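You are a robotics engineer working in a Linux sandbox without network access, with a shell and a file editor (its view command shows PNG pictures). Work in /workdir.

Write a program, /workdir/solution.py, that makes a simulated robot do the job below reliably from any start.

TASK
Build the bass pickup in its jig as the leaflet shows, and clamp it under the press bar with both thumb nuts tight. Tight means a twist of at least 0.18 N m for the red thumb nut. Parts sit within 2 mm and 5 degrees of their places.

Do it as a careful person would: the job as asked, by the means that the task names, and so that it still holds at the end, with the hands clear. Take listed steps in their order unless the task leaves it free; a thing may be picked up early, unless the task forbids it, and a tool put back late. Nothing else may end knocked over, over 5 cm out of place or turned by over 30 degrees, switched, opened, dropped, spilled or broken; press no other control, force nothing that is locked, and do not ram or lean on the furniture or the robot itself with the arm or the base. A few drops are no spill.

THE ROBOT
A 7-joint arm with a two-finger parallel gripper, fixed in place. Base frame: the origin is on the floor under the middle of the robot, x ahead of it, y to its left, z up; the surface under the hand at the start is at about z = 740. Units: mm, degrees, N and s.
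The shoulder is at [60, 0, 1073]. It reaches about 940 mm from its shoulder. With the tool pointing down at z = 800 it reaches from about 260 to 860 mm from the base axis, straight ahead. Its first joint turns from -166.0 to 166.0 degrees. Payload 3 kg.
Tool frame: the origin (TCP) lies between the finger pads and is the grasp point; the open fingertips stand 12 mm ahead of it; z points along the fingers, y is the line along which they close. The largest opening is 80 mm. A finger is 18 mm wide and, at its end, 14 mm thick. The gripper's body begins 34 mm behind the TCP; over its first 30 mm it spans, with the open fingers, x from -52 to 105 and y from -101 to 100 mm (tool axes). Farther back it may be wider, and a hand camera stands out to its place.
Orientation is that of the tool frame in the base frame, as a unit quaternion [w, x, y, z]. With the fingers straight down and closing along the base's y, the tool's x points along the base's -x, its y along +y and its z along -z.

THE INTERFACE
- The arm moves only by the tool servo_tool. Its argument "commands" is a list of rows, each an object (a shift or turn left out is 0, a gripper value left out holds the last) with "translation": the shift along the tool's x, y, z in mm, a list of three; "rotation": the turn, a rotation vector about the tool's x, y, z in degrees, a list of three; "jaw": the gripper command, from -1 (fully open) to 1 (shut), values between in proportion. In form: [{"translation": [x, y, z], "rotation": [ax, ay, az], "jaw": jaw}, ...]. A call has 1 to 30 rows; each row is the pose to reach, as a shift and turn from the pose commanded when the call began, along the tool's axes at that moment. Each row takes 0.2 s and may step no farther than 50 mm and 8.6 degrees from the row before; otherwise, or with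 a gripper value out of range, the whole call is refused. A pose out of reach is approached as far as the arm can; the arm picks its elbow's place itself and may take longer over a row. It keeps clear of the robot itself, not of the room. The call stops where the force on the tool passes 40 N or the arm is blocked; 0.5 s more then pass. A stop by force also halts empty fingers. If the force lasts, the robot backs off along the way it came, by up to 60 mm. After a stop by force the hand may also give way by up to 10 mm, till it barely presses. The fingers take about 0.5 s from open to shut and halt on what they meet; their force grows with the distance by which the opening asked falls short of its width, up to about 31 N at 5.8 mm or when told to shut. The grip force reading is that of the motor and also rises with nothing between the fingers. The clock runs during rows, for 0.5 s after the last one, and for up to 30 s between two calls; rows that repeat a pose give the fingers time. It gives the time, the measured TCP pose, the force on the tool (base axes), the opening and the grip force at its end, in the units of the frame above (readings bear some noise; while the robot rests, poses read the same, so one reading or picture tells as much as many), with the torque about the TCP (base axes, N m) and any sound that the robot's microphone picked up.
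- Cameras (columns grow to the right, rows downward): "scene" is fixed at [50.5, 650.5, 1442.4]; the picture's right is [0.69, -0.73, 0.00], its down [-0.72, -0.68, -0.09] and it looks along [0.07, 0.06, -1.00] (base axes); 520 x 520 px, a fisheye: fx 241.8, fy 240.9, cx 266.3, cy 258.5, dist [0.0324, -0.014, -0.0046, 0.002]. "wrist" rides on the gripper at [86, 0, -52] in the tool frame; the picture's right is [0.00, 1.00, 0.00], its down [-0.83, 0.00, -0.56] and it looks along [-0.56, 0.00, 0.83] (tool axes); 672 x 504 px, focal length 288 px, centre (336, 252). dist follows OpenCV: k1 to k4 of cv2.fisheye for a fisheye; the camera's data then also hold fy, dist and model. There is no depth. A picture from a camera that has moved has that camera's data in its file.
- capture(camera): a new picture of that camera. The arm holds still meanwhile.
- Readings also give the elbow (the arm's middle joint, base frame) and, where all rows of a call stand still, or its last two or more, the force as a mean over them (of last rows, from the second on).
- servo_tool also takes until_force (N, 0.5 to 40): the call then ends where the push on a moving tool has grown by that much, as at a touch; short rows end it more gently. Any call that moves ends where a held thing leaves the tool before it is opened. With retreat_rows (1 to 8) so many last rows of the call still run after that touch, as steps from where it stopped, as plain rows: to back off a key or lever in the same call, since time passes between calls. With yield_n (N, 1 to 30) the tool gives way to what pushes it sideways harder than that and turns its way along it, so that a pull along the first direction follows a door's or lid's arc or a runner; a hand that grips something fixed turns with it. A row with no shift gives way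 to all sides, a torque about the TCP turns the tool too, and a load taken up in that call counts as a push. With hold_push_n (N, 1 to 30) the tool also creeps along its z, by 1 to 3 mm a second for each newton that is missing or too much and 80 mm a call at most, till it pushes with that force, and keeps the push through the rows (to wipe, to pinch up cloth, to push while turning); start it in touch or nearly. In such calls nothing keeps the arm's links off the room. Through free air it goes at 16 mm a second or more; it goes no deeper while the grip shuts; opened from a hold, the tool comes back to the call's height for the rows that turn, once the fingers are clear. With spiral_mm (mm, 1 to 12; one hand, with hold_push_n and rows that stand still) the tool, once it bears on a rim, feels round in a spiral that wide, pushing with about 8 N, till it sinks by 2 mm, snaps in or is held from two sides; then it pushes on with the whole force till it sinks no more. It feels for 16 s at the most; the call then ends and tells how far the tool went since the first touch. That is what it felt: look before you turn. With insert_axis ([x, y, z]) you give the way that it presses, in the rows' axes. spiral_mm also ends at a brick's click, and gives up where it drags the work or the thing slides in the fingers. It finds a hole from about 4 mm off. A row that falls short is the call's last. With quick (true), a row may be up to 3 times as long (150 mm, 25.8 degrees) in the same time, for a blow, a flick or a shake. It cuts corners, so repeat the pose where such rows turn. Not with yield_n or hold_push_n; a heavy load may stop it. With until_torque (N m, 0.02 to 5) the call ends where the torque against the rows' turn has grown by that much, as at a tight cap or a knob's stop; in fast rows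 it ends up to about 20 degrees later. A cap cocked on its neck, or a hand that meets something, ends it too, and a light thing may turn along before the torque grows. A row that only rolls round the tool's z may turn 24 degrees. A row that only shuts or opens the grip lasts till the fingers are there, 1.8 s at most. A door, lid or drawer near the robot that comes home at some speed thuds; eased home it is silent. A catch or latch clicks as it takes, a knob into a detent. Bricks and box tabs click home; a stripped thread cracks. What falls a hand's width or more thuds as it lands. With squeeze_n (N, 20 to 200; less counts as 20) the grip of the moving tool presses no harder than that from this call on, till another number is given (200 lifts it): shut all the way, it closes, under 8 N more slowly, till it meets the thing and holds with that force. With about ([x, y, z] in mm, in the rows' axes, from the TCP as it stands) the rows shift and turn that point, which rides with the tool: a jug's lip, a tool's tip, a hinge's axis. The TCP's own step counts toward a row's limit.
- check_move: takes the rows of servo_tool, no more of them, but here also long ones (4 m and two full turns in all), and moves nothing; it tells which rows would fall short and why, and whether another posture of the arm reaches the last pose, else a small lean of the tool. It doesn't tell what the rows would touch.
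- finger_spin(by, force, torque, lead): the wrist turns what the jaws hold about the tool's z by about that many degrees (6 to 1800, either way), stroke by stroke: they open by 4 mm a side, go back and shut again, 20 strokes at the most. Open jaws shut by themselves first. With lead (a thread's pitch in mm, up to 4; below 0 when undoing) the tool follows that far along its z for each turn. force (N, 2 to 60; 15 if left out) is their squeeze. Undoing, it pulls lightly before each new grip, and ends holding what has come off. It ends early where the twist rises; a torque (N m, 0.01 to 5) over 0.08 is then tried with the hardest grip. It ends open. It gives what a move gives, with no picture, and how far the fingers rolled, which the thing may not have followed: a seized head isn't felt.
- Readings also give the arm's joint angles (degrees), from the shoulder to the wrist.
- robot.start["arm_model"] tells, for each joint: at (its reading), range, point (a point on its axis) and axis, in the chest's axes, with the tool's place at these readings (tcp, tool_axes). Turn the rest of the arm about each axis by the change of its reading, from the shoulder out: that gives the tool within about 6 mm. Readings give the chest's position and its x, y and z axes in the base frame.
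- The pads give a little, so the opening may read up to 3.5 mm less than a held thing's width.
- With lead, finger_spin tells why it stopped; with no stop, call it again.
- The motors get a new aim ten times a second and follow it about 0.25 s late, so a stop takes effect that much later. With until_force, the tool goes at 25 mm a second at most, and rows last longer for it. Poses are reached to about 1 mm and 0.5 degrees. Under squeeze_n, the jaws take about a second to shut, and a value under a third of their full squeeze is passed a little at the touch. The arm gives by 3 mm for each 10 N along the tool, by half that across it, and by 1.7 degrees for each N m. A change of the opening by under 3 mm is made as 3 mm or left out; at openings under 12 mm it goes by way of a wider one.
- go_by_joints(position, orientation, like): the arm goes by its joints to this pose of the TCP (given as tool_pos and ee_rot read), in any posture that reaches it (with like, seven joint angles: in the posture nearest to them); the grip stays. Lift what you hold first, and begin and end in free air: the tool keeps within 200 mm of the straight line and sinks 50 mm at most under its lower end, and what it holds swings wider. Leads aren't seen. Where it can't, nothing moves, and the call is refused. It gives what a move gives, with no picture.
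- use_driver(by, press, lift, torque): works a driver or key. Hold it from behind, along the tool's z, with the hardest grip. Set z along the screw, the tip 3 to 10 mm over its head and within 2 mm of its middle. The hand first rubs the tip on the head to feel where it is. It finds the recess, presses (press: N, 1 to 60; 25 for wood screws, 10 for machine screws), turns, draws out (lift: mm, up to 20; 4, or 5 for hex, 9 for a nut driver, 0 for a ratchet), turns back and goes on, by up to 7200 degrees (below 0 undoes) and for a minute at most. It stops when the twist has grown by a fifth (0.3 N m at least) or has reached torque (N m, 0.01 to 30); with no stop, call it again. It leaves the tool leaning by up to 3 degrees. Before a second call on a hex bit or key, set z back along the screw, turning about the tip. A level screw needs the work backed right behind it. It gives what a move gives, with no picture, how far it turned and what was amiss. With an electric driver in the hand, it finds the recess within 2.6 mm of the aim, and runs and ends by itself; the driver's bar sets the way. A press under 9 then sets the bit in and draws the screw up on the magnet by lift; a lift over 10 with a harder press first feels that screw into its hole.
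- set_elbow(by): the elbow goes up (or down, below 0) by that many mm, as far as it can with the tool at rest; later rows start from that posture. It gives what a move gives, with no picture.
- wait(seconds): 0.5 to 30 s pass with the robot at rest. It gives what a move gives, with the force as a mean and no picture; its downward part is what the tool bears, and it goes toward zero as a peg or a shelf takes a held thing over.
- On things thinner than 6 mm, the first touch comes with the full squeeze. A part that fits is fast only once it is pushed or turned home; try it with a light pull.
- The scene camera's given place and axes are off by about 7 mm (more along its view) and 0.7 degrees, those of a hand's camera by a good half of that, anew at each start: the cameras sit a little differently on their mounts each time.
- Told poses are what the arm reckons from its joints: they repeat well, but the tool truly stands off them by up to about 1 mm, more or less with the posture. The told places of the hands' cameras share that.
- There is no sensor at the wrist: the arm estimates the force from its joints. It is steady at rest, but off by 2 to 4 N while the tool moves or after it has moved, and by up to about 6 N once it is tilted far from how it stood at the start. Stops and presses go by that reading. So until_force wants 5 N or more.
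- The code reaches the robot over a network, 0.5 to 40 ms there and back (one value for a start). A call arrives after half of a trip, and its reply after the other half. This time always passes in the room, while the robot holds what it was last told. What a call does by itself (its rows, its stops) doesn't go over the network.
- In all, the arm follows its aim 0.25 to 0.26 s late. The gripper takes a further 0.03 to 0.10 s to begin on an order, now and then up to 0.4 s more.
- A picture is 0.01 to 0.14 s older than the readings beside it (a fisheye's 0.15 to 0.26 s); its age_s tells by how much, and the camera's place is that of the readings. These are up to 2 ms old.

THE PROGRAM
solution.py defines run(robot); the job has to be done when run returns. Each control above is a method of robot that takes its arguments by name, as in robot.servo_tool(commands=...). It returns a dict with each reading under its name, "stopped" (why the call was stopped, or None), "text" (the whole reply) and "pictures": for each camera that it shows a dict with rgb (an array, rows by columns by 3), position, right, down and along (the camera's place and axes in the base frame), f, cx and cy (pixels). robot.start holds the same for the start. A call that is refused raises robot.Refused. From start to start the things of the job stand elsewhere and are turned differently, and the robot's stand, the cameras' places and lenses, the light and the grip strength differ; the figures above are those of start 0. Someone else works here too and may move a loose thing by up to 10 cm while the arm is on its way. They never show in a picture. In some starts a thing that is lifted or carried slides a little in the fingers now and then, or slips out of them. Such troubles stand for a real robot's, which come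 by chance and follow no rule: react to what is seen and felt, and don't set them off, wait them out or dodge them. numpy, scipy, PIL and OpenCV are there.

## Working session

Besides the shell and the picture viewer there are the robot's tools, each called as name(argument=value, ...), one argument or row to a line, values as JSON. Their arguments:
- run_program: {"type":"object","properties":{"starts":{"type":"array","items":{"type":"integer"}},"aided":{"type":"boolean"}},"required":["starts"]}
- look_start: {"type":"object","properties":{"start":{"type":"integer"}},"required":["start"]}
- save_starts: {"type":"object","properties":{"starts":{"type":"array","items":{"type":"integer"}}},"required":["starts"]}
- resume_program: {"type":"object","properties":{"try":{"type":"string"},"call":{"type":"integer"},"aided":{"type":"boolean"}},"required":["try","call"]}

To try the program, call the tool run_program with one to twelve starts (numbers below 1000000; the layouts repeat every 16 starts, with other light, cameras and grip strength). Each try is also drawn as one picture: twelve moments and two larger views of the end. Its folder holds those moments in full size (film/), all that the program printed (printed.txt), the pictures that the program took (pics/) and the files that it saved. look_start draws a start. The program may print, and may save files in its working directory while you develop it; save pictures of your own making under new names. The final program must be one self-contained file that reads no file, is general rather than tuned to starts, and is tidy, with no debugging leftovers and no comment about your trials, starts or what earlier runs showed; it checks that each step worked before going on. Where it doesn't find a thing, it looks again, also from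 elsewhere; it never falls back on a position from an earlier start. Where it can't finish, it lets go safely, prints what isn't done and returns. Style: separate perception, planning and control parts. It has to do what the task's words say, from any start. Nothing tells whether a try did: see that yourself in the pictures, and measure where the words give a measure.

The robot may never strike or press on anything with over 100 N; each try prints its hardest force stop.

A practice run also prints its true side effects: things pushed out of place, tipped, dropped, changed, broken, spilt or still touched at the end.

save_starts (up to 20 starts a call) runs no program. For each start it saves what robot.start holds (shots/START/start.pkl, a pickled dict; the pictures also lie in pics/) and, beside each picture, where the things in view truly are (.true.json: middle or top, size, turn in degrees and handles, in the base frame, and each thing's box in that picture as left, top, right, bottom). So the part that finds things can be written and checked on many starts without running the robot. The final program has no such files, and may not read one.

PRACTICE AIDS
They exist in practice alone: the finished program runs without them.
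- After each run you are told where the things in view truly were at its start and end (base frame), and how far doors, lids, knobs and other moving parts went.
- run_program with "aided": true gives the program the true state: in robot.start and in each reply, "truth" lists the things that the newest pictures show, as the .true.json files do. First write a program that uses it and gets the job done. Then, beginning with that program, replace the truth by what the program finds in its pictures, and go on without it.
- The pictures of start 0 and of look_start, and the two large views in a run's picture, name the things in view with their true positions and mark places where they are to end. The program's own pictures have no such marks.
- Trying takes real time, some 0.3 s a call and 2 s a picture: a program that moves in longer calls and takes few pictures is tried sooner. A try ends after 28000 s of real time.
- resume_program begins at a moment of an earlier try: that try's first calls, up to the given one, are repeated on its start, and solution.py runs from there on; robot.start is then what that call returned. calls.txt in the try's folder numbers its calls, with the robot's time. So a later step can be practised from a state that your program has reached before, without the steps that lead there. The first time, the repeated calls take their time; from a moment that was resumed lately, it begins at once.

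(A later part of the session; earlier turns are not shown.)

```bash
cd /workdir; cat src/00_head.py src/25_things.py
```

```text
"""Builds a bass pickup in its jig and clamps it under the press bar.

Order of work (from the leaflet): baseplate, two coils, eight rod magnets, cover, press bar, two thumb nuts.
The file has five parts: geometry and shapes, perception, planning, control, and the job itself.
Lengths are in mm, angles in degrees; a pose is a 4 x 4 matrix in the base frame unless said otherwise.
"""
import collections
import functools
import heapq
import itertools
import math
from dataclasses import dataclass, field

import cv2
import numpy as np
from scipy import ndimage
from scipy.spatial.transform import Rotation


# ======================================================================================================================
# Geometry and shapes
# ======================================================================================================================

def frame(position=(0, 0, 0), axes=None):
    pose = np.eye(4)
    pose[:3, 3] = position
    if axes is not None:
        pose[:3, :3] = axes
    return pose


def shift(x=0.0, y=0.0, z=0.0):
    return frame((x, y, z))


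def turn(x=0.0, y=0.0, z=0.0):
    """The turn by this rotation vector."""
    return frame(axes=cv2.Rodrigues(np.radians([x, y, z]))[0])


def level(x, y, z, yaw=0.0):
    return shift(x, y, z) @ turn(z=yaw)


def inverse(pose):
    return frame(-pose[:3, :3].T @ pose[:3, 3], pose[:3, :3].T)


def apply(pose, points):
    return np.asarray(points, float) @ pose[:3, :3].T + pose[:3, 3]


def nudged(pose, step):
    """The pose shifted by step[:3] and turned by step[3:] along its own axes."""
    return pose @ shift(*step[:3]) @ turn(*step[3:])


def step_between(a, b):
    """The step for which nudged(a, step) is b."""
    local = inverse(a) @ b
    return np.r_[local[:3, 3], np.degrees(Rotation.from_matrix(local[:3, :3]).as_rotvec())]


def distance(a, b):
    return float(np.linalg.norm(a[:3, 3] - b[:3, 3]))


def angle_between(a, b):
    return float(np.linalg.norm(step_between(a, b)[3:]))


def yaw_of(pose):
    return math.degrees(math.atan2(pose[1, 0], pose[0, 0]))


def tilt_of(pose):
    return math.degrees(math.acos(np.clip(pose[2, 2], -1, 1)))


def wrap(angle, period=360.0):
    return (angle + period / 2) % period - period / 2


def facing_like(pose, other):
    """The pose, or the same turned end for end, whichever is nearer to the other."""
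    return pose if pose[:3, 0] @ other[:3, 0] >= 0 else pose @ turn(z=180)


def heading(angle):
    return np.array([math.cos(math.radians(angle)), math.sin(math.radians(angle)), 0.0])


def unit(vectors):
    return vectors / np.maximum(np.linalg.norm(vectors, axis=-1, keepdims=True), 1e-9)


def box(x, y, z):
    """A box as its two opposite corners, from three (from, to) pairs."""
    return np.sort(np.array([x, y, z], float), axis=1).T


def slab(half_x, half_y, z0, z1, x=0.0, y=0.0):
    return box((x - half_x, x + half_x), (y - half_y, y + half_y), (z0, z1))


def corners(a_box):
    return np.array(list(itertools.product(*a_box.T)))


BRIGHTER, DARKER, UNKNOWN = (0.58, 0.58, 0.58), (-0.58, -0.58, -0.58), (0, 0, 0)
REDDER, BLUER = (0.8, 0, -0.6), (-1, 0, 0)


@dataclass
class Wall:
    """Sample points of an upright wall. Its upper and lower borders show as edges in a picture."""
    xy: np.ndarray
    outward: np.ndarray
    z0: float
    z1: float
    contrast: tuple = UNKNOWN     # how the colour inside differs from that outside
    crease: bool = True           # whether the border between two visible faces shows
    capped: bool = False          # whether another wall stands for its upper border
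    circle: tuple = None          # (x, y, radius) of a round wall


def straight(a, b, z0, z1, pitch=4.0, **options):
    """A flat wall from a to b whose outside lies on the right."""
    a, b = np.array(a, float), np.array(b, float)
    count = max(2, round(np.linalg.norm(b - a) / pitch))
    along = unit(b - a)
    xy = a + (b - a) * (np.arange(count)[:, None] + 0.5) / count
    return Wall(xy, np.tile([along[1], -along[0]], (count, 1)), z0, z1, **options)


def rectangle(half_x, half_y, trim, z0, z1, pitch=4.0, **options):
    x, y = half_x - trim, half_y - trim
    sides = [((-x, -half_y), (x, -half_y)), ((half_x, -y), (half_x, y)),
             ((x, half_y), (-x, half_y)), ((-half_x, y), (-half_x, -y))]
    return [straight(a, b, z0, z1, min(pitch, math.dist(a, b) / 6), **options) for a, b in sides]


def cylinder(x, y, radius, z0, z1, count=24, **options):
    outward = np.array([heading(360 * k / count)[:2] for k in range(count)]).reshape(-1, 2)
    return Wall([x, y] + radius * outward, outward, z0, z1, circle=(x, y, radius), **options)


def hole(x, y, radius, z, count=12):
    rim = cylinder(x, y, radius, z, z, count)
    return Wall(rim.xy, -rim.outward, z, z, BRIGHTER)


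@dataclass(eq=False)
class Shape:
    """What a kind of thing looks like and the room it takes. Its origin is the middle of its foot."""
    name: str
    walls: list
    boxes: list
    round: bool = False
    roughness: float = 0.0        # how far the true outline strays from the walls

    @property
    def half(self):
        return self.boxes[0][1, :2]

    @property
    def height(self):
        return self.boxes[0][1, 2]


TABLE_Z = 740.0
JIG_HEIGHT = 16.4
ROW_Y = 11.2                      # the two coils lie this far to each side of the middle
BORE_X = (-28.5, -9.5, 9.5, 28.5)
PIN_X = 38.5
PIN_TOP = 12.0
STUD_X = 68.0
SLEEVE_TOP = 22.1
STUD_TOP = 45.2
SIDES = (1, -1)
PINS = [(a * PIN_X, b * ROW_Y) for a in SIDES for b in SIDES]
BORES = [(x, b * ROW_Y) for b in SIDES for x in BORE_X]


def fence_walls():
    """The blue fence round the nest: two U-shaped halves."""
    x, y, thick, gap, trim = 47.45, 25.95, 4.85, 16.5, 1.2
    ring = [(gap, y + thick), (gap, y), (x, y), (x, -y), (gap, -y), (gap, -y - thick),
            (x + thick, -y - thick), (x + thick, y + thick)]
    walls = []
    for side in SIDES:
        points = side * np.array(ring)
        for a, b in zip(points, np.roll(points, -1, axis=0)):
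            inset = trim * unit(b - a)
            walls.append(straight(a + inset, b - inset, 0, 2.25, contrast=BLUER, crease=False))
    return walls


JIG = Shape('jig', fence_walls(),
            [slab(90, 43, -JIG_HEIGHT, 0), slab(110, 12, -JIG_HEIGHT, -8)]
            + [slab(7, 7, 0, SLEEVE_TOP, s * STUD_X) for s in SIDES]
            + [slab(3, 3, SLEEVE_TOP, STUD_TOP, s * STUD_X) for s in SIDES])
PLATE = Shape('baseplate',
              rectangle(46.95, 25.4, 1.5, 0.1, 2.7) + [cylinder(x, y, 1.5, 3.5, 10, 0) for x, y in PINS],
              [slab(47.1, 25.55, 0, 2.9)] + [slab(1.5, 1.5, 2.9, PIN_TOP, x, y) for x, y in PINS])
COIL = Shape('coil',
             rectangle(43.4, 10.75, 6, 14, 14, 6) + [hole(x, 0, 4.95, 14, 18) for x in BORE_X]
             + [hole(s * PIN_X, 0, 1.8, 14, 8) for s in SIDES],
             [slab(43.4, 10.8, 0, 14)])
COIL_ON_EDGE = Shape('coil',        # a coil that has fallen on its side shows its copper winding
                     [straight((-32 * s, -5.5 * s), (32 * s, -5.5 * s), 21, 21, contrast=REDDER) for s in SIDES]
                     + [straight((40.5 * s, -4.5 * s), (40.5 * s, 4.5 * s), 19, 19, 1.5, contrast=REDDER)
                        for s in SIDES],
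                     [slab(43.4, 7, 0, 21.6)], roughness=0.5)
MAGNET = Shape('magnet', [cylinder(0, 0, 4.75, 0.7, 18.3, 32), cylinder(0, 0, 4.05, 19, 19, 32)],
               [slab(4.75, 4.75, 0, 19)], round=True)
# From afar a magnet shows as a bright dot on a dark stalk or, when it has fallen over, as a bright stroke on the dark
# bench and as a mere outline on lighter things.
STANDING_MAGNET = Shape('magnet',
                        [cylinder(0, 0, 4.55, 18.6, 18.6, 32, contrast=BRIGHTER),
                         cylinder(0, 0, 4.75, 0.5, 17.5, contrast=DARKER, crease=False, capped=True)],
                        MAGNET.boxes, round=True, roughness=0.1)
LYING_MAGNET = Shape('magnet', rectangle(9, 3.2, 0.5, 7, 7, contrast=BRIGHTER),
                     [slab(9.5, 4.75, 0, 9.5)], roughness=0.8)
MAGNET_OUTLINE = Shape('magnet', rectangle(9.5, 4.9, 0.7, 5, 5), LYING_MAGNET.boxes, roughness=0.4)
ON_ITS_SIDE = shift(-9.5, 0, 4.75) @ turn(y=90)       # the pose of a fallen magnet in the frame of that stroke
END_FOR_END = shift(z=19) @ turn(x=180)
COVER = Shape('cover',
              rectangle(46.15, 24.65, 5, 0, 16, 6) + [hole(x, y, 5.2, 16) for x, y in BORES],
              [slab(46.2, 24.7, 0, 16)])
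BAR = Shape('press bar',
            rectangle(81.95, 18, 5, 0, 12, 6) + [hole(s * STUD_X, 0, 3.6, 12, 16) for s in SIDES],
            [slab(82, 18, 0, 12)])
NUT = Shape('thumb nut', [cylinder(0, 0, 12.4, 5.3, 14.6, 48), hole(0, 0, 3.2, 15, 24)],
            [slab(13, 13, 0, 15)], round=True, roughness=0.3)
NUT_HULLS = [np.array([radius * heading(angle) + (0, 0, z) for angle in range(0, 360, 20) for z in heights])
             for radius, heights in ((12.7, (5.2, 14.8)), (7.0, (0, 5.2)))]      # its red head and its brass collar
NUT_HEAD = (0, 0, 10)             # the middle of that head
NUT_TILTS = (0, 90, 180)          # a nut rests upright, on its rim or upside down
HOLDER = Shape('magnet holder',
               rectangle(72, 38, 4, 0, 16.5, 6)
               + [hole(x, s * 20, 5.2, 16.5) for x in (-54, -18, 18, 54) for s in SIDES],
               [slab(72, 38, 0, 17)])
REST = Shape('plate rest',
             [straight((-25 * s, -20 * s), (25 * s, -20 * s), 0, 3.5) for s in SIDES]
             + [straight(s * np.array(a), s * np.array(b), 0, 11, 3) for s in SIDES
                for a, b in (((34, -19), (34, 19)), ((27, -20), (33, -20)), ((33, 20), (27, 20)))],
             [slab(34, 20, 0, 3.5)] + [slab(4, 20, 0, 11, s * 30) for s in SIDES])
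LEAFLET_SLOPE = turn(x=54)
LEAFLET_FOOT = Shape('leaflet', [straight((-210, 0), (210, 0), 1, 1, contrast=BRIGHTER)], [slab(210, 1, 0, 1)])
LEAFLET = Shape('leaflet',
                [straight(a, b, 0, 0, 8, contrast=BRIGHTER)
                 for a, b in itertools.pairwise([(-210, 200), (-210, 0), (210, 0), (210, 200)])],
                [box((-212, 212), (0, 330), (-150, 2))])
PARTS = (PLATE, COIL, COIL_ON_EDGE, MAGNET, COVER, BAR, NUT)


@dataclass(eq=False)
class Thing:
    shape: Shape
    pose: np.ndarray

    def solids(self):
        return [(self.pose, a_box) for a_box in self.shape.boxes]

    @property
    def fallen(self):
        return self.shape is MAGNET and tilt_of(self.pose) > 80

    @property
    def tipped(self):
        return self.shape is NUT and tilt_of(self.pose) > 80


def nut_floor(pose):
    return apply(pose, np.vstack(NUT_HULLS))[:, 2].min()


def tilted_nut(tilt):
    """The pose of a nut that is tilted toward x and touches the level of the origin, with its head over it."""
    pose = turn(y=tilt) @ inverse(shift(*NUT_HEAD))
    return shift(z=-nut_floor(pose)) @ pose


def solids_of(things):
    return [solid for thing in things for solid in thing.solids()]


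@functools.lru_cache
def finger_boxes(opening):
    """The two fingers in the tool frame, in steps from their tips to the hand."""
    steps = [(9.0, 0, 14.3, -5, 12), (10, 6, 18, -13, -5), (10, 8, 23, -23, -13), (11, 8, 27, -46, -23)]
    return [box((-x, x), (side * (opening / 2 + y0), side * (opening / 2 + y1)), (z0, z1))
            for x, y0, y1, z0, z1 in steps for side in SIDES]


FINGERTIP = 12.0
HAND_BOXES = [box((-33, 33), (-102, 102), (-100, -34)), box((-52, 0), (-60, 60), (-100, -48)),
              box((30, 96), (-26, 26), (-100, -46)), box((30, 108), (-26, 26), (-100, -60)),
              box((-55, 55), (-55, 55), (-260, -100))]


class Room:
    """A set of solid boxes, to be kept clear of."""

    def __init__(self, solids):
        poses = np.array([pose for pose, _ in solids])
        boxes = np.array([a_box for _, a_box in solids])
        self.axes = poses[:, :3, :3].transpose(0, 2, 1)
        self.middles = poses[:, :3, 3] + np.einsum('nij,nj->ni', poses[:, :3, :3], boxes.mean(1))
        self.halves = (boxes[:, 1] - boxes[:, 0]) / 2
        self.lowest = self.middles[:, 2] - (np.abs(self.axes[..., 2]) * self.halves).sum(1)

    def clearance(self, other, enough=30.0):
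        """The least gap between the two sets, by separating axes; below zero where they overlap."""
        apart = other.middles[None] - self.middles[:, None]
        sizes = np.linalg.norm(self.halves, axis=1)[:, None] + np.linalg.norm(other.halves, axis=1)
        i, j = np.nonzero(np.linalg.norm(apart, axis=2) < sizes + enough)
        if not len(i):
            return enough
        a, b = self.axes[i], other.axes[j]
        crossed = np.cross(a[:, :, None], b[:, None]).reshape(-1, 9, 3)
        axes = unit(np.concatenate([a, b, crossed], axis=1))
        gaps = (np.abs(axes @ apart[i, j][..., None]) - np.abs(axes @ a.transpose(0, 2, 1)) @ self.halves[i][..., None]
                - np.abs(axes @ b.transpose(0, 2, 1)) @ other.halves[j][..., None])
        gaps[np.linalg.norm(axes, axis=2) < 0.5] = -np.inf
        return min(enough, float(gaps.max(1).min()))


def hand_solids(tool, opening):
    return [(tool, part) for part in finger_boxes(opening) + HAND_BOXES]


def swept_hand(opening):
    """The solids, in the tool frame, that the hand may fill at this or any smaller opening."""
    fingers = [box(part[:, 0], (-part[1, 1], part[1, 1]), part[:, 2]) for part in finger_boxes(opening)[::2]]
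    return [(shift(), part) for part in fingers + HAND_BOXES]


def riding_with(tool, solids):
    return [(tool @ pose, a_box) for pose, a_box in solids]


def lowest_point(solids):
    return Room(solids).lowest.min()


@dataclass
class Appearance:
    """One way in which a kind of thing shows from afar."""
    shape: Shape
    tint: tuple                   # ranges of its top's brightness, redness and yellowness, as log ratios to the bench
    outline: Shape = None         # what stands for it in the search, where that is not its own shape
    within: np.ndarray = field(default_factory=shift)   # its pose in the frame of that outline
    least_score: float = 0.25
    contrast: tuple = BRIGHTER


APPEARANCES = [Appearance(HOLDER, ((0.4, 1.2), (0.05, 0.3), (0.15, 0.45))),
               Appearance(COVER, ((0.5, 1.6), (-0.12, 0.12), (-0.1, 0.25))),
               Appearance(BAR, ((-0.3, 0.7), (0.15, 0.6), (0.05, 0.4))),
               Appearance(PLATE, ((0.1, 1.6), (-0.15, 0.3), (0.1, 0.9))),
               Appearance(REST, ((0.3, 1.0), (0.05, 0.3), (0.15, 0.45))),
               Appearance(NUT, ((-0.4, 0.8), (0.4, 1.5), (-0.1, 0.3))),
               Appearance(COIL, ((-0.8, 0.4), (-0.1, 0.12), (-0.1, 0.12))),
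               Appearance(COIL_ON_EDGE, ((-0.6, 1.4), (0.2, 1.2), (0.1, 0.9)), least_score=0.55, contrast=REDDER),
               Appearance(MAGNET, ((-0.3, 1.6), (-0.1, 0.1), (-0.1, 0.12)), LYING_MAGNET, ON_ITS_SIDE, least_score=0.5),
               Appearance(MAGNET, ((0.1, 1.6), (-0.1, 0.1), (-0.1, 0.12)), STANDING_MAGNET)]
# How each part shows on top of other things: its shape, the outline that stands for it, and its pose in that outline.
< truncated lines 370-372 >
...T_OUTLINE, ON_ITS_SIDE),
                            (MAGNET, STANDING_MAGNET, shift())]
STOCK = {COIL.name: 2, MAGNET.name: 8, NUT.name: 2}       # of all else there is one
NUT_LIKENESS = 0.65               # the least agreement in colours that tells how a nut lies
BENCH_AREA = np.array([[-100.0, -620.0], [1020.0, 940.0]])


def has_tint(shape, tint, pose, views, solids):
    """Whether the top of a thing at this pose has that tint."""
    samples = [found for found in (colours(shape, pose, view, solids) for view in views) if found]
    if not samples:
        return False
    red, green, blue = np.median([np.log(np.median(top, 0) + 10) - np.log(np.median(ring, 0) + 10)
                                  for top, ring in samples], axis=0)
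    seen = (red + green + blue) / 3, red - green, green - blue
    return all(low < value < high for value, (low, high) in zip(seen, tint))


def resting_spread(shape, pose, spread):
    """How far a thing at rest may be off along its six axes, if it may be off by spread along the bench."""
    if tilt_of(pose) > 80:
        return 0.3, spread, spread, 3 * spread, 0, 0
    spin = 0 if shape.round else spread * max(1, 43 / shape.half[0])
    return (spread, spread, 1, 1.5, 1, spin) if tilt_of(pose) > 3 else (spread, spread, 0.3, 0, 0, spin)


def fit_resting(shape, guess, views, solids):
    """Fits a thing that lies flat on the bench or, where that fits much better, propped up on something."""
    flat = fit_pose(shape, guess, views, resting_spread(shape, guess, 1.5), solids)
    if shape.round or shape not in PARTS or flat.quality > 0.8:
        return flat
    fits = []
    for way in (heading(angle)[:2] for angle in range(0, 360, 45)):
        raised = guess @ shift(z=7) @ turn(*way * math.degrees(7 / (np.abs(way) @ shape.half[::-1])))
        fit = fit_pose(shape, raised, views, (2, 2, 2, 3, 2, 2), solids)
        heights = apply(fit.pose, corners(slab(*shape.half, 0, 0)))[:, 2] - guess[2, 3]
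        if abs(heights.min()) < 2.5 and np.ptp(heights) > 8:
            fits.append(fit)
    best = max(fits, key=lambda fit: fit.quality, default=flat)
    return best if best.quality > flat.quality + 0.15 else flat


def inside(pose, area):
    return np.all((pose[:2, 3] > area[0]) & (pose[:2, 3] < area[1]))


def has_room(thing, others):
    """Whether the core of the thing lies outside all the others."""
    core = [(thing.pose, slab(*thing.shape.half / 2, 0.5, thing.shape.height - 1))]
    return Room(core).clearance(Room(solids_of(others))) > 0


def find_things(appearance, views, area, foot_z, others, count):
    """Up to count things of this appearance in the area, the clearest first, none of them inside one of the others."""
    found, outline = [], appearance.outline or appearance.shape
    for score, guess in likely_poses(outline, views, area, foot_z, 3 * count + 20, appearance.contrast):
        if score < appearance.least_score or len(found) == count:
            break
        solids = solids_of(others + found)
        near = best_views(views, outline, guess, 3, solids)
        plain_to_see = score > appearance.least_score + 0.27          # glare can wash the tint out
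        if (len(near) > 1 and radius_of(guess) > 300
                and (plain_to_see or has_tint(outline, appearance.tint, guess, near, solids))):
            fit = fit_resting(outline, guess, near, solids)
            thing = Thing(appearance.shape, fit.pose @ appearance.within)
            if fit.quality > 0.35 and has_room(thing, others + found):
                found.append(thing)
    return found


@functools.lru_cache(32)
def paint(view):
    """For each pixel, 1 where it is as red as a nut's head, 2 where it is as yellow as its collar, and else 0.

    Glare turns the head pink and the collar white.
    """
    tints = -np.diff(np.log(view.image + 10), axis=2)
    redness, yellowness = np.moveaxis(tints - np.median(tints, axis=(0, 1)), 2, 0)
    red = redness > 0.22 + np.clip(2.5 * yellowness, 0, 0.33)
    return np.where((yellowness > 0.3) | (view.image[..., 1] > 225), 2, red).astype(np.uint8)


class NutPicture:
    """The red and yellow that a view shows on a patch round a point. The patch faces the camera."""
    REACH, PITCH = 30.0, 0.7

    def __init__(self, view, point, solids):
        steps = np.arange(0, 2 * self.REACH, self.PITCH)
        patch = frame(point, view.eye[:3, :3]) @ shift(-self.REACH, -self.REACH)
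        grid = apply(patch, np.stack(np.meshgrid(steps, steps, [0]), -1)[:, :, 0])
        self.seen = view.sample(view.project(grid), paint(view), cv2.INTER_NEAREST)
        self.shown = view.shows(grid, solids)
        self.to_patch = inverse(patch)
        self.eye = apply(self.to_patch, view.eye[:3, 3])

    def likeness(self, pose):
        """How well that agrees with a nut at this pose, from 0 to 1."""
        pose, drawn = self.to_patch @ pose, np.zeros_like(self.seen)
        collar_nearer = apply(inverse(pose), self.eye)[2] < 5
        for colour in (1, 2) if collar_nearer else (2, 1):
            rays = apply(pose, NUT_HULLS[colour - 1]) - self.eye
            cells = (self.eye - rays * self.eye[2] / rays[:, 2:])[:, :2] / self.PITCH
            cv2.fillConvexPoly(drawn, cv2.convexHull(np.rint(16 * cells).astype(np.int32)), colour, shift=4)
        counted = self.shown & ((drawn > 0) | (self.seen == 1))
        return (drawn == self.seen)[counted].sum() / (counted.sum() + 30)


def fit_nut(guess, views, solids):
    """Fits a nut by its colours, in whichever way it rests: as guessed, unless another way fits clearly better."""
    head, floor = apply(guess, NUT_HEAD), nut_floor(guess)
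    pictures = [NutPicture(view, head, solids) for view in views]

    def climb(tilt, yaw):
        @functools.cache
        def fit_at(x, y, turned):
            pose = level(head[0] + x, head[1] + y, floor, yaw + 4 * turned) @ resting
            return Fit(pose, np.mean([picture.likeness(pose) for picture in pictures]))

        resting, place, axes = tilted_nut(tilt), np.zeros(3), np.eye(3)[:3 if tilt % 180 else 2]
        for step in (4, 4, 4, 2, 2, 2, 1, 1, 1, 0.5, 0.5):
            place = max(place + step * np.vstack([np.zeros(3), axes, -axes]), key=lambda at: fit_at(*at).quality)
        return fit_at(*place)

    yaw = math.degrees(math.atan2(-guess[0, 1], guess[1, 1]))
    fits = [climb(tilt, yaw + more) for tilt in NUT_TILTS for more in range(0, 360, 60 if tilt % 180 else 360)]
    return max(fits, key=lambda fit: fit.quality + 0.15 / len(views) * (angle_between(fit.pose, guess) < 30))


def broad_tops(things, table_z):
    """The heights of the tops on which a small part can come to rest."""
    room = Room(solids_of(things))
    tops = (2 * room.middles[:, 2] - room.lowest)[room.halves[:, :2].min(1) > 8]
    return np.unique(np.round(tops[tops < table_z + 55]))


def red_spots(view, foot_z):
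    """Where on this level a nut would have to stand to show as one of the view's red spots of about its size."""
    _, _, boxes, middles = cv2.connectedComponentsWithStats(np.uint8(paint(view) == 1))
    points = view.on_plane(middles[1:], foot_z + NUT_HEAD[2])
    sizes = boxes[1:, cv2.CC_STAT_AREA] * (np.linalg.norm(points - view.eye[:3, 3], axis=1) / view.focal) ** 2
    return [level(x, y, foot_z) for x, y, _ in points[(sizes > 100) & (sizes < 1500)]]


def find_tipped_nuts(views, area, table_z, others):
    """The nuts in the area that have tipped over, on the bench or on another thing, the clearest first."""
    solids, tried, fits = solids_of(others), [], []
    room = Room(solids)
    for foot_z, view in itertools.product([table_z, *broad_tops(others, table_z)], views):
        for guess in red_spots(view, foot_z):
            borne = foot_z == table_z or Room([(guess, slab(4, 4, -1.5, 0))]).clearance(room) < 0
            if (inside(guess, area) and borne and Room([(guess, slab(4, 4, 1.5, 12))]).clearance(room) > 0
                    and all(distance(guess, other) > 8 for other in tried)):
                tried.append(guess)
                near = best_views(views, NUT, guess, 3)
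                fits += [fit_nut(guess, near, solids)] if len(near) > 1 else []
    nuts = []
    for fit in sorted(fits, key=lambda fit: -fit.quality):
        if fit.quality > NUT_LIKENESS and all(distance(fit.pose, nut.pose) > 24 for nut in nuts):
            nuts.append(Thing(NUT, fit.pose))
    return [nut for nut in nuts if nut.tipped]


def stray_guesses(outline, views, area, table_z, others):
    """Where a part of this outline may lie on other things, as (score, pose) pairs, and how far off those may be.

    A magnet lies flat on one broad top. A nut may stand at any height, and a longer part may also lean.
    """
    if outline.name == MAGNET.name:
        heights, count, beneath = broad_tops(others, table_z), 100, slab(1, 1, -1.5, 0)
        spread = (1.2, 1.2, 0.5, 0, 0, 0) if outline.round else (1.2, 1.2, 1, 0, 2, 4)
    elif outline is NUT:
        heights, count, beneath = table_z + np.arange(4, 58, 6), 3, slab(10, 10, -10, 0)
        spread = (1.5, 1.5, 2.5, 5, 4, 2)
    else:
        return likely_slants(outline, views, area, table_z, solids_of(others))[:25], (1.5, 1.5, 2.5, 5, 4, 2)
    room = Room(solids_of(others))
    return [(score, guess) for foot_z in heights for score, guess in likely_poses(outline, views, area, foot_z, count)
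            if Room([(guess, beneath)]).clearance(room) <= 0], spread


def find_stray(name, views, area, table_z, others):
    """The part of this name, if one has come to rest on other things rather than on the bench. Else None."""
    solids, best, best_merit = solids_of(others), None, 1.1
    room = Room(solids)
    for shape, outline, within in STRAY_LOOKS[name]:
        if shape is MAGNET:
            crown = slab(*0.7 * outline.half, 0.4 * outline.height, outline.height)
        else:
            crown = slab(5, 5, outline.height - 0.5, outline.height)
        guesses, spread = stray_guesses(outline, views, area, table_z, others)
        for score, guess in guesses:
            near = best_views(views, outline, guess, 4, solids) if score > 0.22 else []
            if len(near) > 1 and Room([(guess, crown)]).clearance(room) > -3:
                fit = fit_pose(outline, guess, near, spread, solids)
                if (score + fit.quality > best_merit and Room([(fit.pose, crown)]).clearance(room) > 0.5
                        and lowest_point(Thing(outline, fit.pose).solids()) > table_z - 5):
                    best, best_merit = Thing(shape, fit.pose @ within), score + fit.quality
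    return best


def least_quality(shape):
    """The quality of a fit from close by that tells a thing is there. Much of a magnet is as dark as the bench."""
    return 0.18 if shape is MAGNET else 0.3


def fit_hold(held, view, sway):
    """How a part lies in the tool frame, or None if the view doesn't show it. It may have slid or swivelled."""
    shape, spin = held.shape, 0 if held.shape.round else 0.8
    near = fit_pose(shape, view.tool @ held.pose, [view], (0.8 * sway, 0.4, 0.3 * sway, 0.7 * sway, 1.2 * sway, spin))
    swivels = [shift(z=6) @ turn(y=angle) @ shift(z=-6) for angle in (0, 8, -8, 16, -16, 26, -26)]
    fits = [fit_pose(shape, view.tool @ swivel @ held.pose, [view], (2.5, 0.5, 2.5, 2, 3, spin))
            for swivel in swivels if near.quality < 0.65]
    best = max([near] + fits, key=lambda fit: fit.quality + 0.15 * (fit is near))
    return inverse(view.tool) @ best.pose if best.quality > least_quality(shape) else None


class Bench:
    """What is known of the things on the bench."""

    def __init__(self, jig, leaflet):
        self.jig = Thing(JIG, facing_like(jig, turn(z=bearing_of(jig) + 45)))
        self.table_z = jig[2, 3] - JIG_HEIGHT
        self.fixed, self.built, self.loose = [self.jig, leaflet], [], []

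    def things(self, without=None):
        return [thing for thing in self.fixed + self.built + self.loose if thing is not without]

    def lying_about(self, shape):
        return [thing for thing in self.loose if thing.shape.name == shape.name]

    def missing(self, shape):
        return STOCK.get(shape.name, 1) - sum(thing.shape.name == shape.name for thing in self.things())

    def outline(self):
        """A polygon that is sure to lie on the bench, since things stand at all its corners."""
        feet = [apply(thing.pose, corners(thing.shape.boxes[0]))[:, :2] for thing in [self.jig] + self.loose]
        return cv2.convexHull(np.vstack(feet).astype(np.float32))

    def refit(self, thing, views, spread=2.0):
        """Sharpens a thing's pose from these views. Tells whether it may be there: it shows, or would be hidden."""
        shape, solids = thing.shape, solids_of(self.things(thing))
        near = best_views(views, shape, thing.pose, 3, solids)
        if shape is NUT and near:
            fit = fit_nut(thing.pose, near, solids)
            if fit.quality > NUT_LIKENESS and abs(tilt_of(fit.pose) - tilt_of(thing.pose)) > 60:
                return False
            if thing.tipped:
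                moved = math.dist(apply(fit.pose, NUT_HEAD), apply(thing.pose, NUT_HEAD))
                return fit.quality > NUT_LIKENESS / 3 and moved < shape.half[0]
        fit = fit_pose(shape, thing.pose, near, resting_spread(shape, thing.pose, spread), solids)
        if fit.quality > least_quality(shape):
            thing.pose = fit.pose
        return fit.quality > least_quality(shape) or not near

    def update(self, views, area):
        """Finds the loose things in the area anew, as far as the views show it. A holder may be hidden, but stays."""
        shown = [thing for thing in self.loose
                 if inside(thing.pose, area) and best_views(views, thing.shape, thing.pose, 1)]
        others = [thing for thing in self.things() if thing.shape is not NUT or thing not in shown]
        self.loose = [thing for thing in self.loose if thing not in shown]
        if self.missing(NUT):
            self.loose += find_tipped_nuts(views, area, self.table_z, others)[:self.missing(NUT)]
        for appearance in APPEARANCES:
            count = self.missing(appearance.shape)
            if count:
                self.loose += find_things(appearance, views, area, self.table_z, self.things(), count)
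        for thing in shown:
            if self.missing(thing.shape) and (thing.shape not in PARTS
                                              or has_room(thing, self.things()) and self.refit(thing, views, 1.0)):
                self.loose.append(thing)

    def add_strays(self, views, area):
        """Looks in the area for missing parts that lie on top of other things."""
        for shape in (PLATE, COIL, MAGNET, COVER, BAR, NUT):
            if self.missing(shape):
                self.loose += filter(None, [find_stray(shape.name, views, area, self.table_z, self.things())])

    def on_top_of_something(self, thing):
        return lowest_point(thing.solids()) > self.table_z + 3
```

```bash
cd /workdir; sed -n 18,32p src/25_things.py; cat src/10_fit.py src/20_find.py
```

```text
               Appearance(REST, ((0.3, 1.0), (0.05, 0.3), (0.15, 0.45))),
               Appearance(NUT, ((-0.4, 0.8), (0.4, 1.5), (-0.1, 0.3))),
               Appearance(COIL, ((-0.8, 0.4), (-0.1, 0.12), (-0.1, 0.12))),
               Appearance(COIL_ON_EDGE, ((-0.6, 1.4), (0.2, 1.2), (0.1, 0.9)), least_score=0.55, contrast=REDDER),
               Appearance(MAGNET, ((-0.3, 1.6), (-0.1, 0.1), (-0.1, 0.12)), LYING_MAGNET, ON_ITS_SIDE, least_score=0.5),
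               Appearance(MAGNET, ((0.1, 1.6), (-0.1, 0.1), (-0.1, 0.12)), STANDING_MAGNET)]
# How each part shows on top of other things: its shape, the outline that stands for it, and its pose in that outline.
STRAY_LOOKS = {shape.name: [(shape, shape, shift())] for shape in (PLATE, COVER, BAR, NUT)}
STRAY_LOOKS[COIL.name] = [(shape, shape, shift()) for shape in (COIL, COIL_ON_EDGE)]
STRAY_LOOKS[MAGNET.name] = [(MAGNET, LYING_MAGNET, ON_ITS_SIDE), (MAGNET, MAGNET_OUTLINE, ON_ITS_SIDE),
                            (MAGNET, STANDING_MAGNET, shift())]
STOCK = {COIL.name: 2, MAGNET.name: 8, NUT.name: 2}       # of all else there is one
NUT_LIKENESS = 0.65               # the least agreement in colours that tells how a nut lies
BENCH_AREA = np.array([[-100.0, -620.0], [1020.0, 940.0]])



# ======================================================================================================================
# Perception
# ======================================================================================================================

CAMERA_MOUNT = frame((86.0, 0.0, -52.5), np.array([[0, 1, 0], [-0.8272, 0, -0.5619], [-0.5619, 0, 0.8272]]).T)
MOUNT_SPREAD = np.array([4, 4, 7, 0.6, 0.6, 0.6])
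PROFILE_STEP = 0.5                # pixels between the samples across an edge


class Camera:
    """The wrist camera's place on the tool. All views share it, so a better estimate serves older views too."""

    def __init__(self):
        self.mount = CAMERA_MOUNT.copy()


class View:
    """A wrist picture with the state of the hand that took it."""

    def __init__(self, picture, tool, opening, camera):
        self.image = np.asarray(picture['rgb'], np.float32)
        self.focal = picture['f']
        self.centre = np.array([picture['cx'], picture['cy']]) - 0.5
        self.tool, self.opening, self.camera = tool, opening, camera

    @property
    def eye(self):
        return self.tool @ self.camera.mount

    def project(self, points):
        local = apply(inverse(self.eye), points)
        return local[..., :2] / np.maximum(local[..., 2:], 1e-3) * self.focal + self.centre

    def on_plane(self, pixels, z):
        """Where the rays through these pixels reach the height z."""
        pixels = np.asarray(pixels, float)
        rays = np.concatenate([(pixels - self.centre) / self.focal, np.ones_like(pixels[..., :1])], -1)
        rays = rays @ self.eye[:3, :3].T
        return self.eye[:3, 3] + rays * (z - self.eye[2, 3]) / np.minimum(rays[..., 2:], -1e-3)

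    def sample(self, pixels, image=None, smooth=cv2.INTER_LINEAR):
        grid = np.asarray(pixels, np.float32)
        image = self.image if image is None else image
        if grid.ndim == 2:
            return self.sample(grid[None], image, smooth)[0]
        return cv2.remap(image, grid[..., 0], grid[..., 1], smooth, borderMode=cv2.BORDER_REPLICATE)

    def shows(self, points, solids=(), margin=0.6):
        """Which points lie inside the picture, hidden neither by the hand nor by the given solids."""
        pixels = self.project(points)
        seen = np.all((pixels > 4) & (pixels < np.array(self.image.shape[1::-1]) - 5), axis=-1)
        hand = [(self.tool, part) for part in finger_boxes(self.opening) + HAND_BOXES[:1]]
        for pose, (low, high) in hand + list(solids):
            to_box = inverse(pose)
            start = apply(to_box, self.eye[:3, 3])
            rays = apply(to_box, points) - start + 1e-9
            a, b = (low - margin - start) / rays, (high + margin - start) / rays
            enter, leave = np.minimum(a, b).max(-1), np.maximum(a, b).min(-1)
            seen &= (enter > leave) | (enter > 1) | (leave < 0)
        return seen


def visible_edges(shape, eye, focal):
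    """Edge points of a shape seen from eye (in the shape's frame): places, directions, outward sides, contrasts."""
    found = []

    def add(xy, z, along, outward, contrast):
        count = len(xy)
        found.append(np.c_[xy, np.broadcast_to(z, count), np.broadcast_to(along, (count, 3)),
                           np.broadcast_to(outward, (count, 2)), np.zeros(count), np.tile(contrast, (count, 1))])

    for wall in shape.walls:
        if len(wall.xy):
            along = np.c_[-wall.outward[:, 1], wall.outward[:, 0], np.zeros(len(wall.xy))]
            ahead = ((eye[:2] - wall.xy) * wall.outward).sum(1)
            facing = ahead > 0
            wide = ahead * (wall.z1 - wall.z0) * focal / (eye @ eye) > 2.5
            for z, face_seen in ((wall.z1, eye[2] > wall.z1), (wall.z0, eye[2] < wall.z0))[wall.capped:]:
                if wall.z0 == wall.z1:
                    add(wall.xy, z, along, wall.outward, wall.contrast)
                    break
                outline = facing != face_seen
                add(wall.xy[outline], z, along[outline], wall.outward[outline], wall.contrast)
                if face_seen and wall.crease:
                    add(wall.xy[wide], z, along[wide], wall.outward[wide], UNKNOWN)
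        if wall.circle:
            middle, radius = np.array(wall.circle[:2]), wall.circle[2]
            away = np.linalg.norm(eye[:2] - middle)
            count = min(10, int((wall.z1 - wall.z0) * away * focal / (eye @ eye) / 2))
            if away > radius and count:
                heights = wall.z0 + (wall.z1 - wall.z0) * (np.arange(count) + 0.5) / count
                bearing = math.degrees(math.atan2(*(eye[:2] - middle)[::-1]))
                for side in SIDES:
                    outward = heading(bearing + side * math.degrees(math.acos(radius / away)))[:2]
                    add(np.tile(middle + radius * outward, (count, 1)), heights, (0, 0, 1), outward, wall.contrast)
    return np.hsplit(np.vstack(found), 4)


class Edges:
    """The edge points of a thing in one view, and how strong an edge the picture has near each of them."""

    def __init__(self, view, shape, pose, solids):
        self.view = view
        points, along, outward, contrast = visible_edges(shape, apply(inverse(pose), view.eye[:3, 3]), view.focal)
        seen = view.shows(apply(pose, points), solids)
        self.share = seen.mean()
        self.points, self.contrast = points[seen], contrast[seen]
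        self.pixels = self.at(pose)
        self.along = unit(self.at(pose, 0.1 * along[seen]) - self.pixels)
        across = self.along[:, ::-1] * [1, -1]
        facing_out = ((self.at(pose, 0.1 * outward[seen]) - self.pixels) * across).sum(1) > 0
        self.across = np.where(facing_out[:, None], across, -across)
        self.slope = np.stack([self.offsets(nudged(pose, 0.01 * axis)) / 0.01 for axis in np.eye(6)], 1)
        self.scale = view.focal / distance(view.eye, pose)

    def at(self, pose, beside=0.0):
        return self.view.project(apply(pose, self.points + beside))

    def offsets(self, pose):
        """How far each point moves across its edge, in pixels, when the thing is at that pose."""
        return ((self.at(pose) - self.pixels) * self.across).sum(1)

    def strengths(self, reach):
        """The edge strength for each point at offsets from -reach to reach samples."""
        steps = np.arange(-reach - 4, reach + 5) * PROFILE_STEP
        line = self.pixels[:, None] + steps[:, None] * self.across[:, None]
        profile = sum(self.view.sample(line + side * self.along[:, None], smooth=cv2.INTER_CUBIC)
                      for side in (-1, 0, 1))
        fall = -ndimage.gaussian_filter1d(profile / 3, 1.3, axis=1, order=1)[:, 4:-4] / PROFILE_STEP
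        signed = np.maximum((fall * self.contrast[:, None]).sum(2), 0)
        return np.where(self.contrast.any(1)[:, None], signed, np.linalg.norm(fall, axis=2) / math.sqrt(3))


def saturated(strength):
    """Edge strength mapped to 0..1, so that a faint clear edge counts nearly as much as a glaring one."""
    return strength ** 2 / (strength ** 2 + 4.0 ** 2)


def nearest_peaks(strength, expected, width):
    """For each profile, the offset (pixels) and strength of its most likely edge near the expected offset."""
    offsets = (np.arange(strength.shape[1]) - strength.shape[1] // 2) * PROFILE_STEP
    left, middle, right = strength[:, :-2], strength[:, 1:-1], strength[:, 2:]
    peaks = np.where((middle >= left) & (middle > right), middle, 0)
    best = np.argmax(np.sqrt(peaks) * np.exp(-0.5 * ((offsets[1:-1] - expected[:, None]) / width) ** 2), axis=1)
    rows = np.arange(len(best))
    a, b, c = left[rows, best], middle[rows, best], right[rows, best]
    fraction = np.clip(0.5 * (a - c) / np.minimum(a - 2 * b + c, -1e-6), -0.5, 0.5)
    return offsets[best + 1] + fraction * PROFILE_STEP, peaks[rows, best]


def search_step(edges, spread):
    """The step, within about three spreads, that lays the most points on edges: an annealed random search."""
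    slope = np.vstack([e.slope for e in edges]) * spread / PROFILE_STEP
    typical = np.linalg.norm(slope, axis=1)
    reach = int(min(3 * typical.max(), 160)) + 6
    strength = saturated(np.vstack([e.strengths(reach) for e in edges]))
    strength -= 0.5 * ndimage.uniform_filter1d(strength, 15, axis=1)
    rows = np.arange(len(slope))
    random = np.random.default_rng(0)
    best = np.zeros((1, 6))
    for size in (1.2, 0.4, 0.15, 0.06):
        tries = np.vstack([best, best[random.integers(len(best), size=1500)] + size * random.normal(size=(1500, 6))])
        blurred = ndimage.gaussian_filter1d(strength, 0.5 + 0.12 * size * np.median(typical), axis=1)
        columns = np.clip(np.rint(tries @ slope.T).astype(int) + reach, 0, 2 * reach)
        score = blurred[rows, columns].mean(1) - 0.002 * (tries ** 2).sum(1)
        best = tries[np.argsort(-score)[:30]]
    return best[0] * spread


@dataclass
class Fit:
    pose: np.ndarray
    quality: float = 0.0          # the share of the visible edge points that lie on an edge of the picture
    share: float = 0.0            # the share of the edge points that are visible
    matches: list = field(default_factory=list)


def fit_pose(shape, guess, views, spread, solids=(), search=True):
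    """Fits a shape to the edges in the views. spread tells how far the guess may be off along its six axes."""
    spread = np.maximum(np.array(spread, float), 1e-3)
    pose, fit = guess, Fit(guess)
    for width in ((None,) if search else ()) + (1.6, 1.1):
        edges = [e for e in (Edges(view, shape, pose, solids) for view in views) if len(e.points) >= 8]
        if not edges:
            return Fit(guess)
        if width is None:
            pose = nudged(pose, search_step(edges, spread))
            continue
        slope = np.vstack([e.slope for e in edges])
        strength = np.vstack([e.strengths(9) for e in edges])
        rough = np.concatenate([np.full(len(e.points), shape.roughness * e.scale) for e in edges])
        drift, step = step_between(guess, pose), np.zeros(6)
        for _ in range(4):
            offset, peak = nearest_peaks(strength, slope @ step, width + rough[:, None])
            tolerance = 0.4 * width + rough
            weight = saturated(peak) / (1 + ((offset - slope @ step) / tolerance) ** 2) ** 2 / (0.8 + rough) ** 2
            step = np.linalg.solve(slope.T * weight @ slope + np.diag(spread ** -2),
                                   slope.T @ (weight * offset) - drift / spread ** 2)
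        pose = nudged(pose, step)
        agree = saturated(peak) * (np.abs(offset - slope @ step) < 0.7 + 1.5 * rough)
        cuts = np.cumsum([len(e.points) for e in edges])[:-1]
        fit = Fit(pose, float(agree.mean()), max(e.share for e in edges),
                  list(zip(edges, np.split(offset, cuts), np.split(weight, cuts))))
    return fit


MAP_PITCH = 2                     # mm between the cells of an edge map
CELL_PITCH = 3.0                  # and of an edge volume
SLANT_LAYERS = 26                 # the height of that volume, in cells
CLEAR_ROWS = 325                  # the fingers hide nothing above this row of a picture
SIGHT = 480.0                     # farther from the camera, small things are too coarse to tell


def edge_map(views, area, z, contrast):
    """The edges at height z within area (two corners), from all views together.

    Each cell holds the direction of the change toward contrast, and the doubled direction of any change. Edges at
    other heights fall on different cells in different views, and so fade.
    """
    low, high = np.floor(area[0]), np.floor(area[1])
    size = (high - low).astype(int) // MAP_PITCH * MAP_PITCH
    total = np.zeros((size[1], size[0], 5), np.float32)
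    for view in views:
        first = np.clip(view.eye[:2, 3] - SIGHT - low, 0, size).astype(int)
        last = np.clip(view.eye[:2, 3] + SIGHT - low, 0, size).astype(int)
        if np.any(last - first < 8):
            continue
        x, y = np.meshgrid(*(np.arange(a, b, dtype=np.float32) for a, b in zip(first, last)))
        to_eye = (inverse(view.eye) @ shift(*low, z)).astype(np.float32)
        right, down, depth = (row[0] * x + row[1] * y + row[3] for row in to_eye[:3])
        away = np.sqrt(right ** 2 + down ** 2 + depth ** 2)
        u, v = (a / np.maximum(depth, 1) * view.focal + float(c) for a, c in zip((right, down), view.centre))
        weight = (u > 3) & (u < view.image.shape[1] - 4) & (v > 3) & (v < CLEAR_ROWS) & (away < SIGHT)
        weight = weight * np.minimum(250 / away, 1.3) ** 4
        top = np.log(cv2.GaussianBlur(view.sample(np.dstack([u, v])), (0, 0), 0.8) + 25)
        gx, gy = cv2.Sobel(top, -1, 1, 0, scale=1 / 8), cv2.Sobel(top, -1, 0, 1, scale=1 / 8)
        sx, sy = gx @ np.float32(contrast), gy @ np.float32(contrast)
        xx, yy, xy = (product @ np.ones(3, np.float32) for product in (gx * gx, gy * gy, gx * gy))
        signed, doubled = weight / np.sqrt(sx * sx + sy * sy + 0.06 ** 2), weight / (xx + yy + 0.05 ** 2)
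        layers = [sx * signed, sy * signed, (xx - yy) * doubled, 2 * xy * doubled, weight]
        total[first[1]:last[1], first[0]:last[0]] += np.dstack(layers)
    mean = total[..., :4] / (total[..., 4:] + 0.03)
    return cv2.resize(mean, tuple(size // MAP_PITCH), interpolation=cv2.INTER_AREA), low


def top_pattern(walls, yaw, half):
    """What the upper borders of the walls look like in an edge map."""
    pattern = np.zeros((2 * half + 1, 2 * half + 1, 4), np.float32)
    axes = turn(z=yaw)[:2, :2]
    for wall in walls:
        spots, (nx, ny) = wall.xy @ axes.T / MAP_PITCH + half, axes @ wall.outward.T
        zero = np.zeros_like(nx)
        signed, doubled = np.c_[-nx, -ny, zero, zero], np.c_[zero, zero, nx * nx - ny * ny, 2 * nx * ny]
        values = signed if any(wall.contrast) else doubled
        for corner in itertools.product((0, 1), repeat=2):
            cells = np.floor(spots).astype(int) + corner
            np.add.at(pattern, (cells[:, 1], cells[:, 0]), values * np.prod(1 - np.abs(spots - cells), axis=1)[:, None])
    return pattern / sum(len(wall.xy) for wall in walls)


def likely_poses(shape, views, area, foot_z, count, contrast=BRIGHTER, yaws=(0, 180)):
    """The level poses in the area at which the shape's top matches the views best."""
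    walls = [wall for wall in shape.walls if len(wall.xy) and not wall.capped]
    radius = max(np.linalg.norm(wall.xy, axis=1).max() for wall in walls)
    half = int(radius / MAP_PITCH) + 2
    top_z = foot_z + np.average([wall.z1 for wall in walls], weights=[len(wall.xy) for wall in walls])
    edges, low = edge_map(views, area + np.array([[-1], [1]]) * half * MAP_PITCH, top_z, contrast)
    best, best_yaw = -1.0, 0.0
    for yaw in np.arange(*yaws, 360 if shape.round else math.degrees(4 / radius)):
        score = cv2.matchTemplate(edges, top_pattern(walls, yaw, half), cv2.TM_CCORR)
        best, best_yaw = np.maximum(best, score), np.where(score > best, yaw, best_yaw)
    rows, columns = np.nonzero((best == ndimage.maximum_filter(best, 7)) & (best > 0.08))
    order = np.argsort(-best[rows, columns])[:count]
    return [(float(best[r, c]), level(*(low + (np.array([c, r]) + half + 0.25) * MAP_PITCH), foot_z, best_yaw[r, c]))
            for r, c in zip(rows[order], columns[order])]


def edge_volume(views, cells):
    """The edges in space: for each cell the terms of a matrix E such that d E d tells how clear an edge along d is."""
    total = 0.0
    for view in views:
        tones = np.log(cv2.GaussianBlur(view.image, (0, 0), 0.8) + 25)
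        slope = cv2.Sobel(tones, -1, 1, 0, scale=1 / 8) + 1j * cv2.Sobel(tones, -1, 0, 1, scale=1 / 8)
        doubled = ndimage.gaussian_filter((slope ** 2).sum(2) / ((np.abs(slope) ** 2).sum(2) + 0.05 ** 2), 1.3)
        pixels, (right, down, ahead) = view.project(cells), view.eye[:3, :3].T
        seen = ndimage.map_coordinates(doubled, pixels.T[::-1], order=1) * view.shows(cells)
        flow = right + 1j * down - np.outer((pixels - view.centre) @ (1, 1j) / view.focal, ahead)
        total -= np.einsum('n,ni,nj->ijn', seen.conj(), flow, flow).real
    return np.float32(total / len(views)).reshape(9, -1)


def likely_slants(shape, views, area, table_z, solids):
    """The poses, level or aslant and outside the solids, at which the outline of a long part matches the views best."""
    size = (*np.int32((area[1] - area[0]) / CELL_PITCH), SLANT_LAYERS)
    cells = np.r_[area[0], table_z] + CELL_PITCH * np.indices(size).reshape(3, -1).T
    volume, strides = edge_volume(views, cells), (size[1] * size[2], size[2], 1)
    sides = [np.vstack([wall.xy[::2] for wall in shape.walls[k:4:2]]) for k in (0, 1)]
    taken = np.any([np.all(np.abs(apply(inverse(pose), cells) - (low + high) / 2) < (high - low + shape.height) / 2, 1)
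                    for pose, (low, high) in solids], axis=0)
    step, found = math.degrees(8 / shape.half[0]), []
    for yaw, pitch, roll in itertools.product(np.arange(0, 180, step), step * np.arange(-5, 6), range(-48, 49, 12)):
        axes, score = (turn(z=yaw) @ turn(y=pitch) @ turn(x=roll))[:3, :3], np.float32(taken) * -1000
        for along, spots in zip(axes.T, sides):
            clear = np.tile(np.float32(np.outer(along, along)).ravel() @ volume, 2)
            for first in np.int64(np.rint(spots @ axes.T[:2] / CELL_PITCH)) @ strides % len(cells):
                score += clear[first:first + len(cells)]
        top = frame(cells[score.argmax()], axes)
        found.append((score.max() / sum(map(len, sides)), top @ shift(z=-shape.walls[0].z1)))
    return sorted(found, key=lambda hit: -hit[0])


def best_views(views, shape, pose, count, solids=()):
    """The nearest views that show a good part of this thing's top."""
    spots = apply(pose, corners(slab(*0.7 * shape.half, shape.height, shape.height)))
    showing = [view for view in views if distance(view.eye, pose) < SIGHT and view.shows(spots, solids).mean() >= 0.5]
    return sorted(showing, key=lambda view: distance(view.eye, pose))[:count]


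def square(point, half):
    return np.array([point[:2] - half, point[:2] + half])


def fit_jig(view, near=None):
    """The jig as one view shows it, told by its blue fence, or None."""
    if near is None:
        area, good, shown = square(view.on_plane((view.centre[0], CLEAR_ROWS / 2), TABLE_Z), 280), 0.75, 0.6
    else:
        area, good, shown = square(near[:3, 3], 30), 0.5, 0.4
    for _, pose in likely_poses(JIG, [view], area, TABLE_Z + JIG_HEIGHT, 1, contrast=(-0.7, 0, 0.7)):
        fit = fit_pose(JIG, pose, [view], (2, 2, 6, 0.5, 0.5, 2), Thing(JIG, pose).solids()[2:])
        if fit.quality > good and fit.share > shown:
            return fit
    return None


def calibrate(camera, views, jig):
    """Finds the camera's true place on the tool from views of the jig from several sides. Gives the jig's pose."""
    fits = [fit_jig(view, jig) for view in views]
    jig = level(*jig[:2, 3], TABLE_Z + JIG_HEIGHT, yaw_of(jig))
    for _ in range(2):
        fits = sorted((fit for fit in fits if fit and fit.quality > 0.5), key=lambda fit: -fit.quality)
        fits = fits[:4] + [fit for fit in fits[4:] if fit.quality > 0.75]
        if len(fits) < 4:
            return None
        start, mount = jig, camera.mount

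        def misfit(steps):
            camera.mount = nudged(mount, steps[6:])
            pose = nudged(start, steps[:6])
            seen = []
            for fit in fits:
                edges, offset, weight = fit.matches[0]
                found = edges.pixels + offset[:, None] * edges.across
                moved = edges.at(facing_like(pose, fit.pose))
                seen.append(0.15 * np.sqrt(weight) * ((moved - found) * edges.across).sum(1))
            expected = np.r_[pose[2, :2] / 0.001, (pose[2, 3] - TABLE_Z - JIG_HEIGHT) / 0.8,
                             step_between(CAMERA_MOUNT, camera.mount) / MOUNT_SPREAD]
            return np.concatenate(seen + [expected])

        steps = np.zeros(12)
        for _ in range(4):
            now = misfit(steps)
            slope = np.stack([(misfit(steps + 0.01 * axis) - now) / 0.01 for axis in np.eye(12)], 1)
            steps -= np.linalg.lstsq(slope, now, rcond=None)[0]
        misfit(steps)
        jig = nudged(start, steps[:6])
        fits = [fit_pose(JIG, jig, [view], (1, 1, 1, 0.3, 0.3, 0.4), Thing(JIG, jig).solids()[2:]) for view in views]
    return level(*jig[:3, 3], yaw_of(jig))


def find_leaflet(views, jig, table_z):
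    """The leaflet that leans back behind the jig, told by its long white lower edge, or None."""
    facing = facing_like(jig, turn(z=bearing_of(jig) - 90))
    area, yaws = square(apply(facing, (0, 170, 0)), 190), yaw_of(facing) + np.array([-25, 25])
    for score, foot in likely_poses(LEAFLET_FOOT, views, area, table_z + 4, 1, yaws=yaws):
        if score > 0.2:
            pose, near = foot @ LEAFLET_SLOPE, best_views(views, LEAFLET_FOOT, foot, 6)
            pose = fit_pose(LEAFLET, pose, near, (1, 2, 2, 0.5, 0.3, 0.6)).pose
            along = np.arange(-420.0, 421.0, 4.0)
            margin, before = (apply(pose, [(x, y, 0) for x in along]) for y in (6, -12))
            white = 0.0
            for view in views:
                paper, bench = (view.sample(view.project(points)).mean(1) for points in (margin, before))
                white += (view.shows(margin) & view.shows(before)) * np.sign(paper - 1.4 * bench)
            middle = along[np.argmax(ndimage.uniform_filter1d(np.tanh(white / 2), 105, mode='constant'))]
            return Thing(LEAFLET, fit_pose(LEAFLET, pose @ shift(middle), near, (4, 1, 1, 0.5, 0.3, 0.4)).pose)
    return None


def colours(shape, pose, view, solids=()):
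    """Colours on a thing's top and on the table round it, or None where too little of them shows."""
    (half_x, half_y), rim = shape.half, shape.walls[0]
    grid = np.array(list(itertools.product(np.linspace(-0.8, 0.8, 15), np.linspace(-0.7, 0.7, 7)))) * [half_x, half_y]
    if shape.round:
        grid = grid[np.linalg.norm(grid, axis=1) < 0.75 * half_x]
    for wall in shape.walls[1:]:
        if wall.z0 == wall.z1 and any(wall.contrast):
            grid = grid[np.ptp(wall.xy[:, 0]) / 2 + 1.5 < np.linalg.norm(grid - wall.xy.mean(0), axis=1)]
    top = apply(pose, np.c_[grid, np.full(len(grid), rim.z1)])
    ring = np.array([heading(angle) for angle in range(0, 360, 8)])
    ring = apply(pose, ring / np.abs(ring).max(1, keepdims=True) * [half_x + 9, half_y + 9, 0])
    top, ring = top[view.shows(top, solids)], ring[view.shows(ring, list(solids) + Thing(shape, pose).solids(), 1.5)]
    if len(top) < 0.4 * len(grid) or len(ring) < 10:
        return None
    return view.sample(view.project(top)), view.sample(view.project(ring))
```

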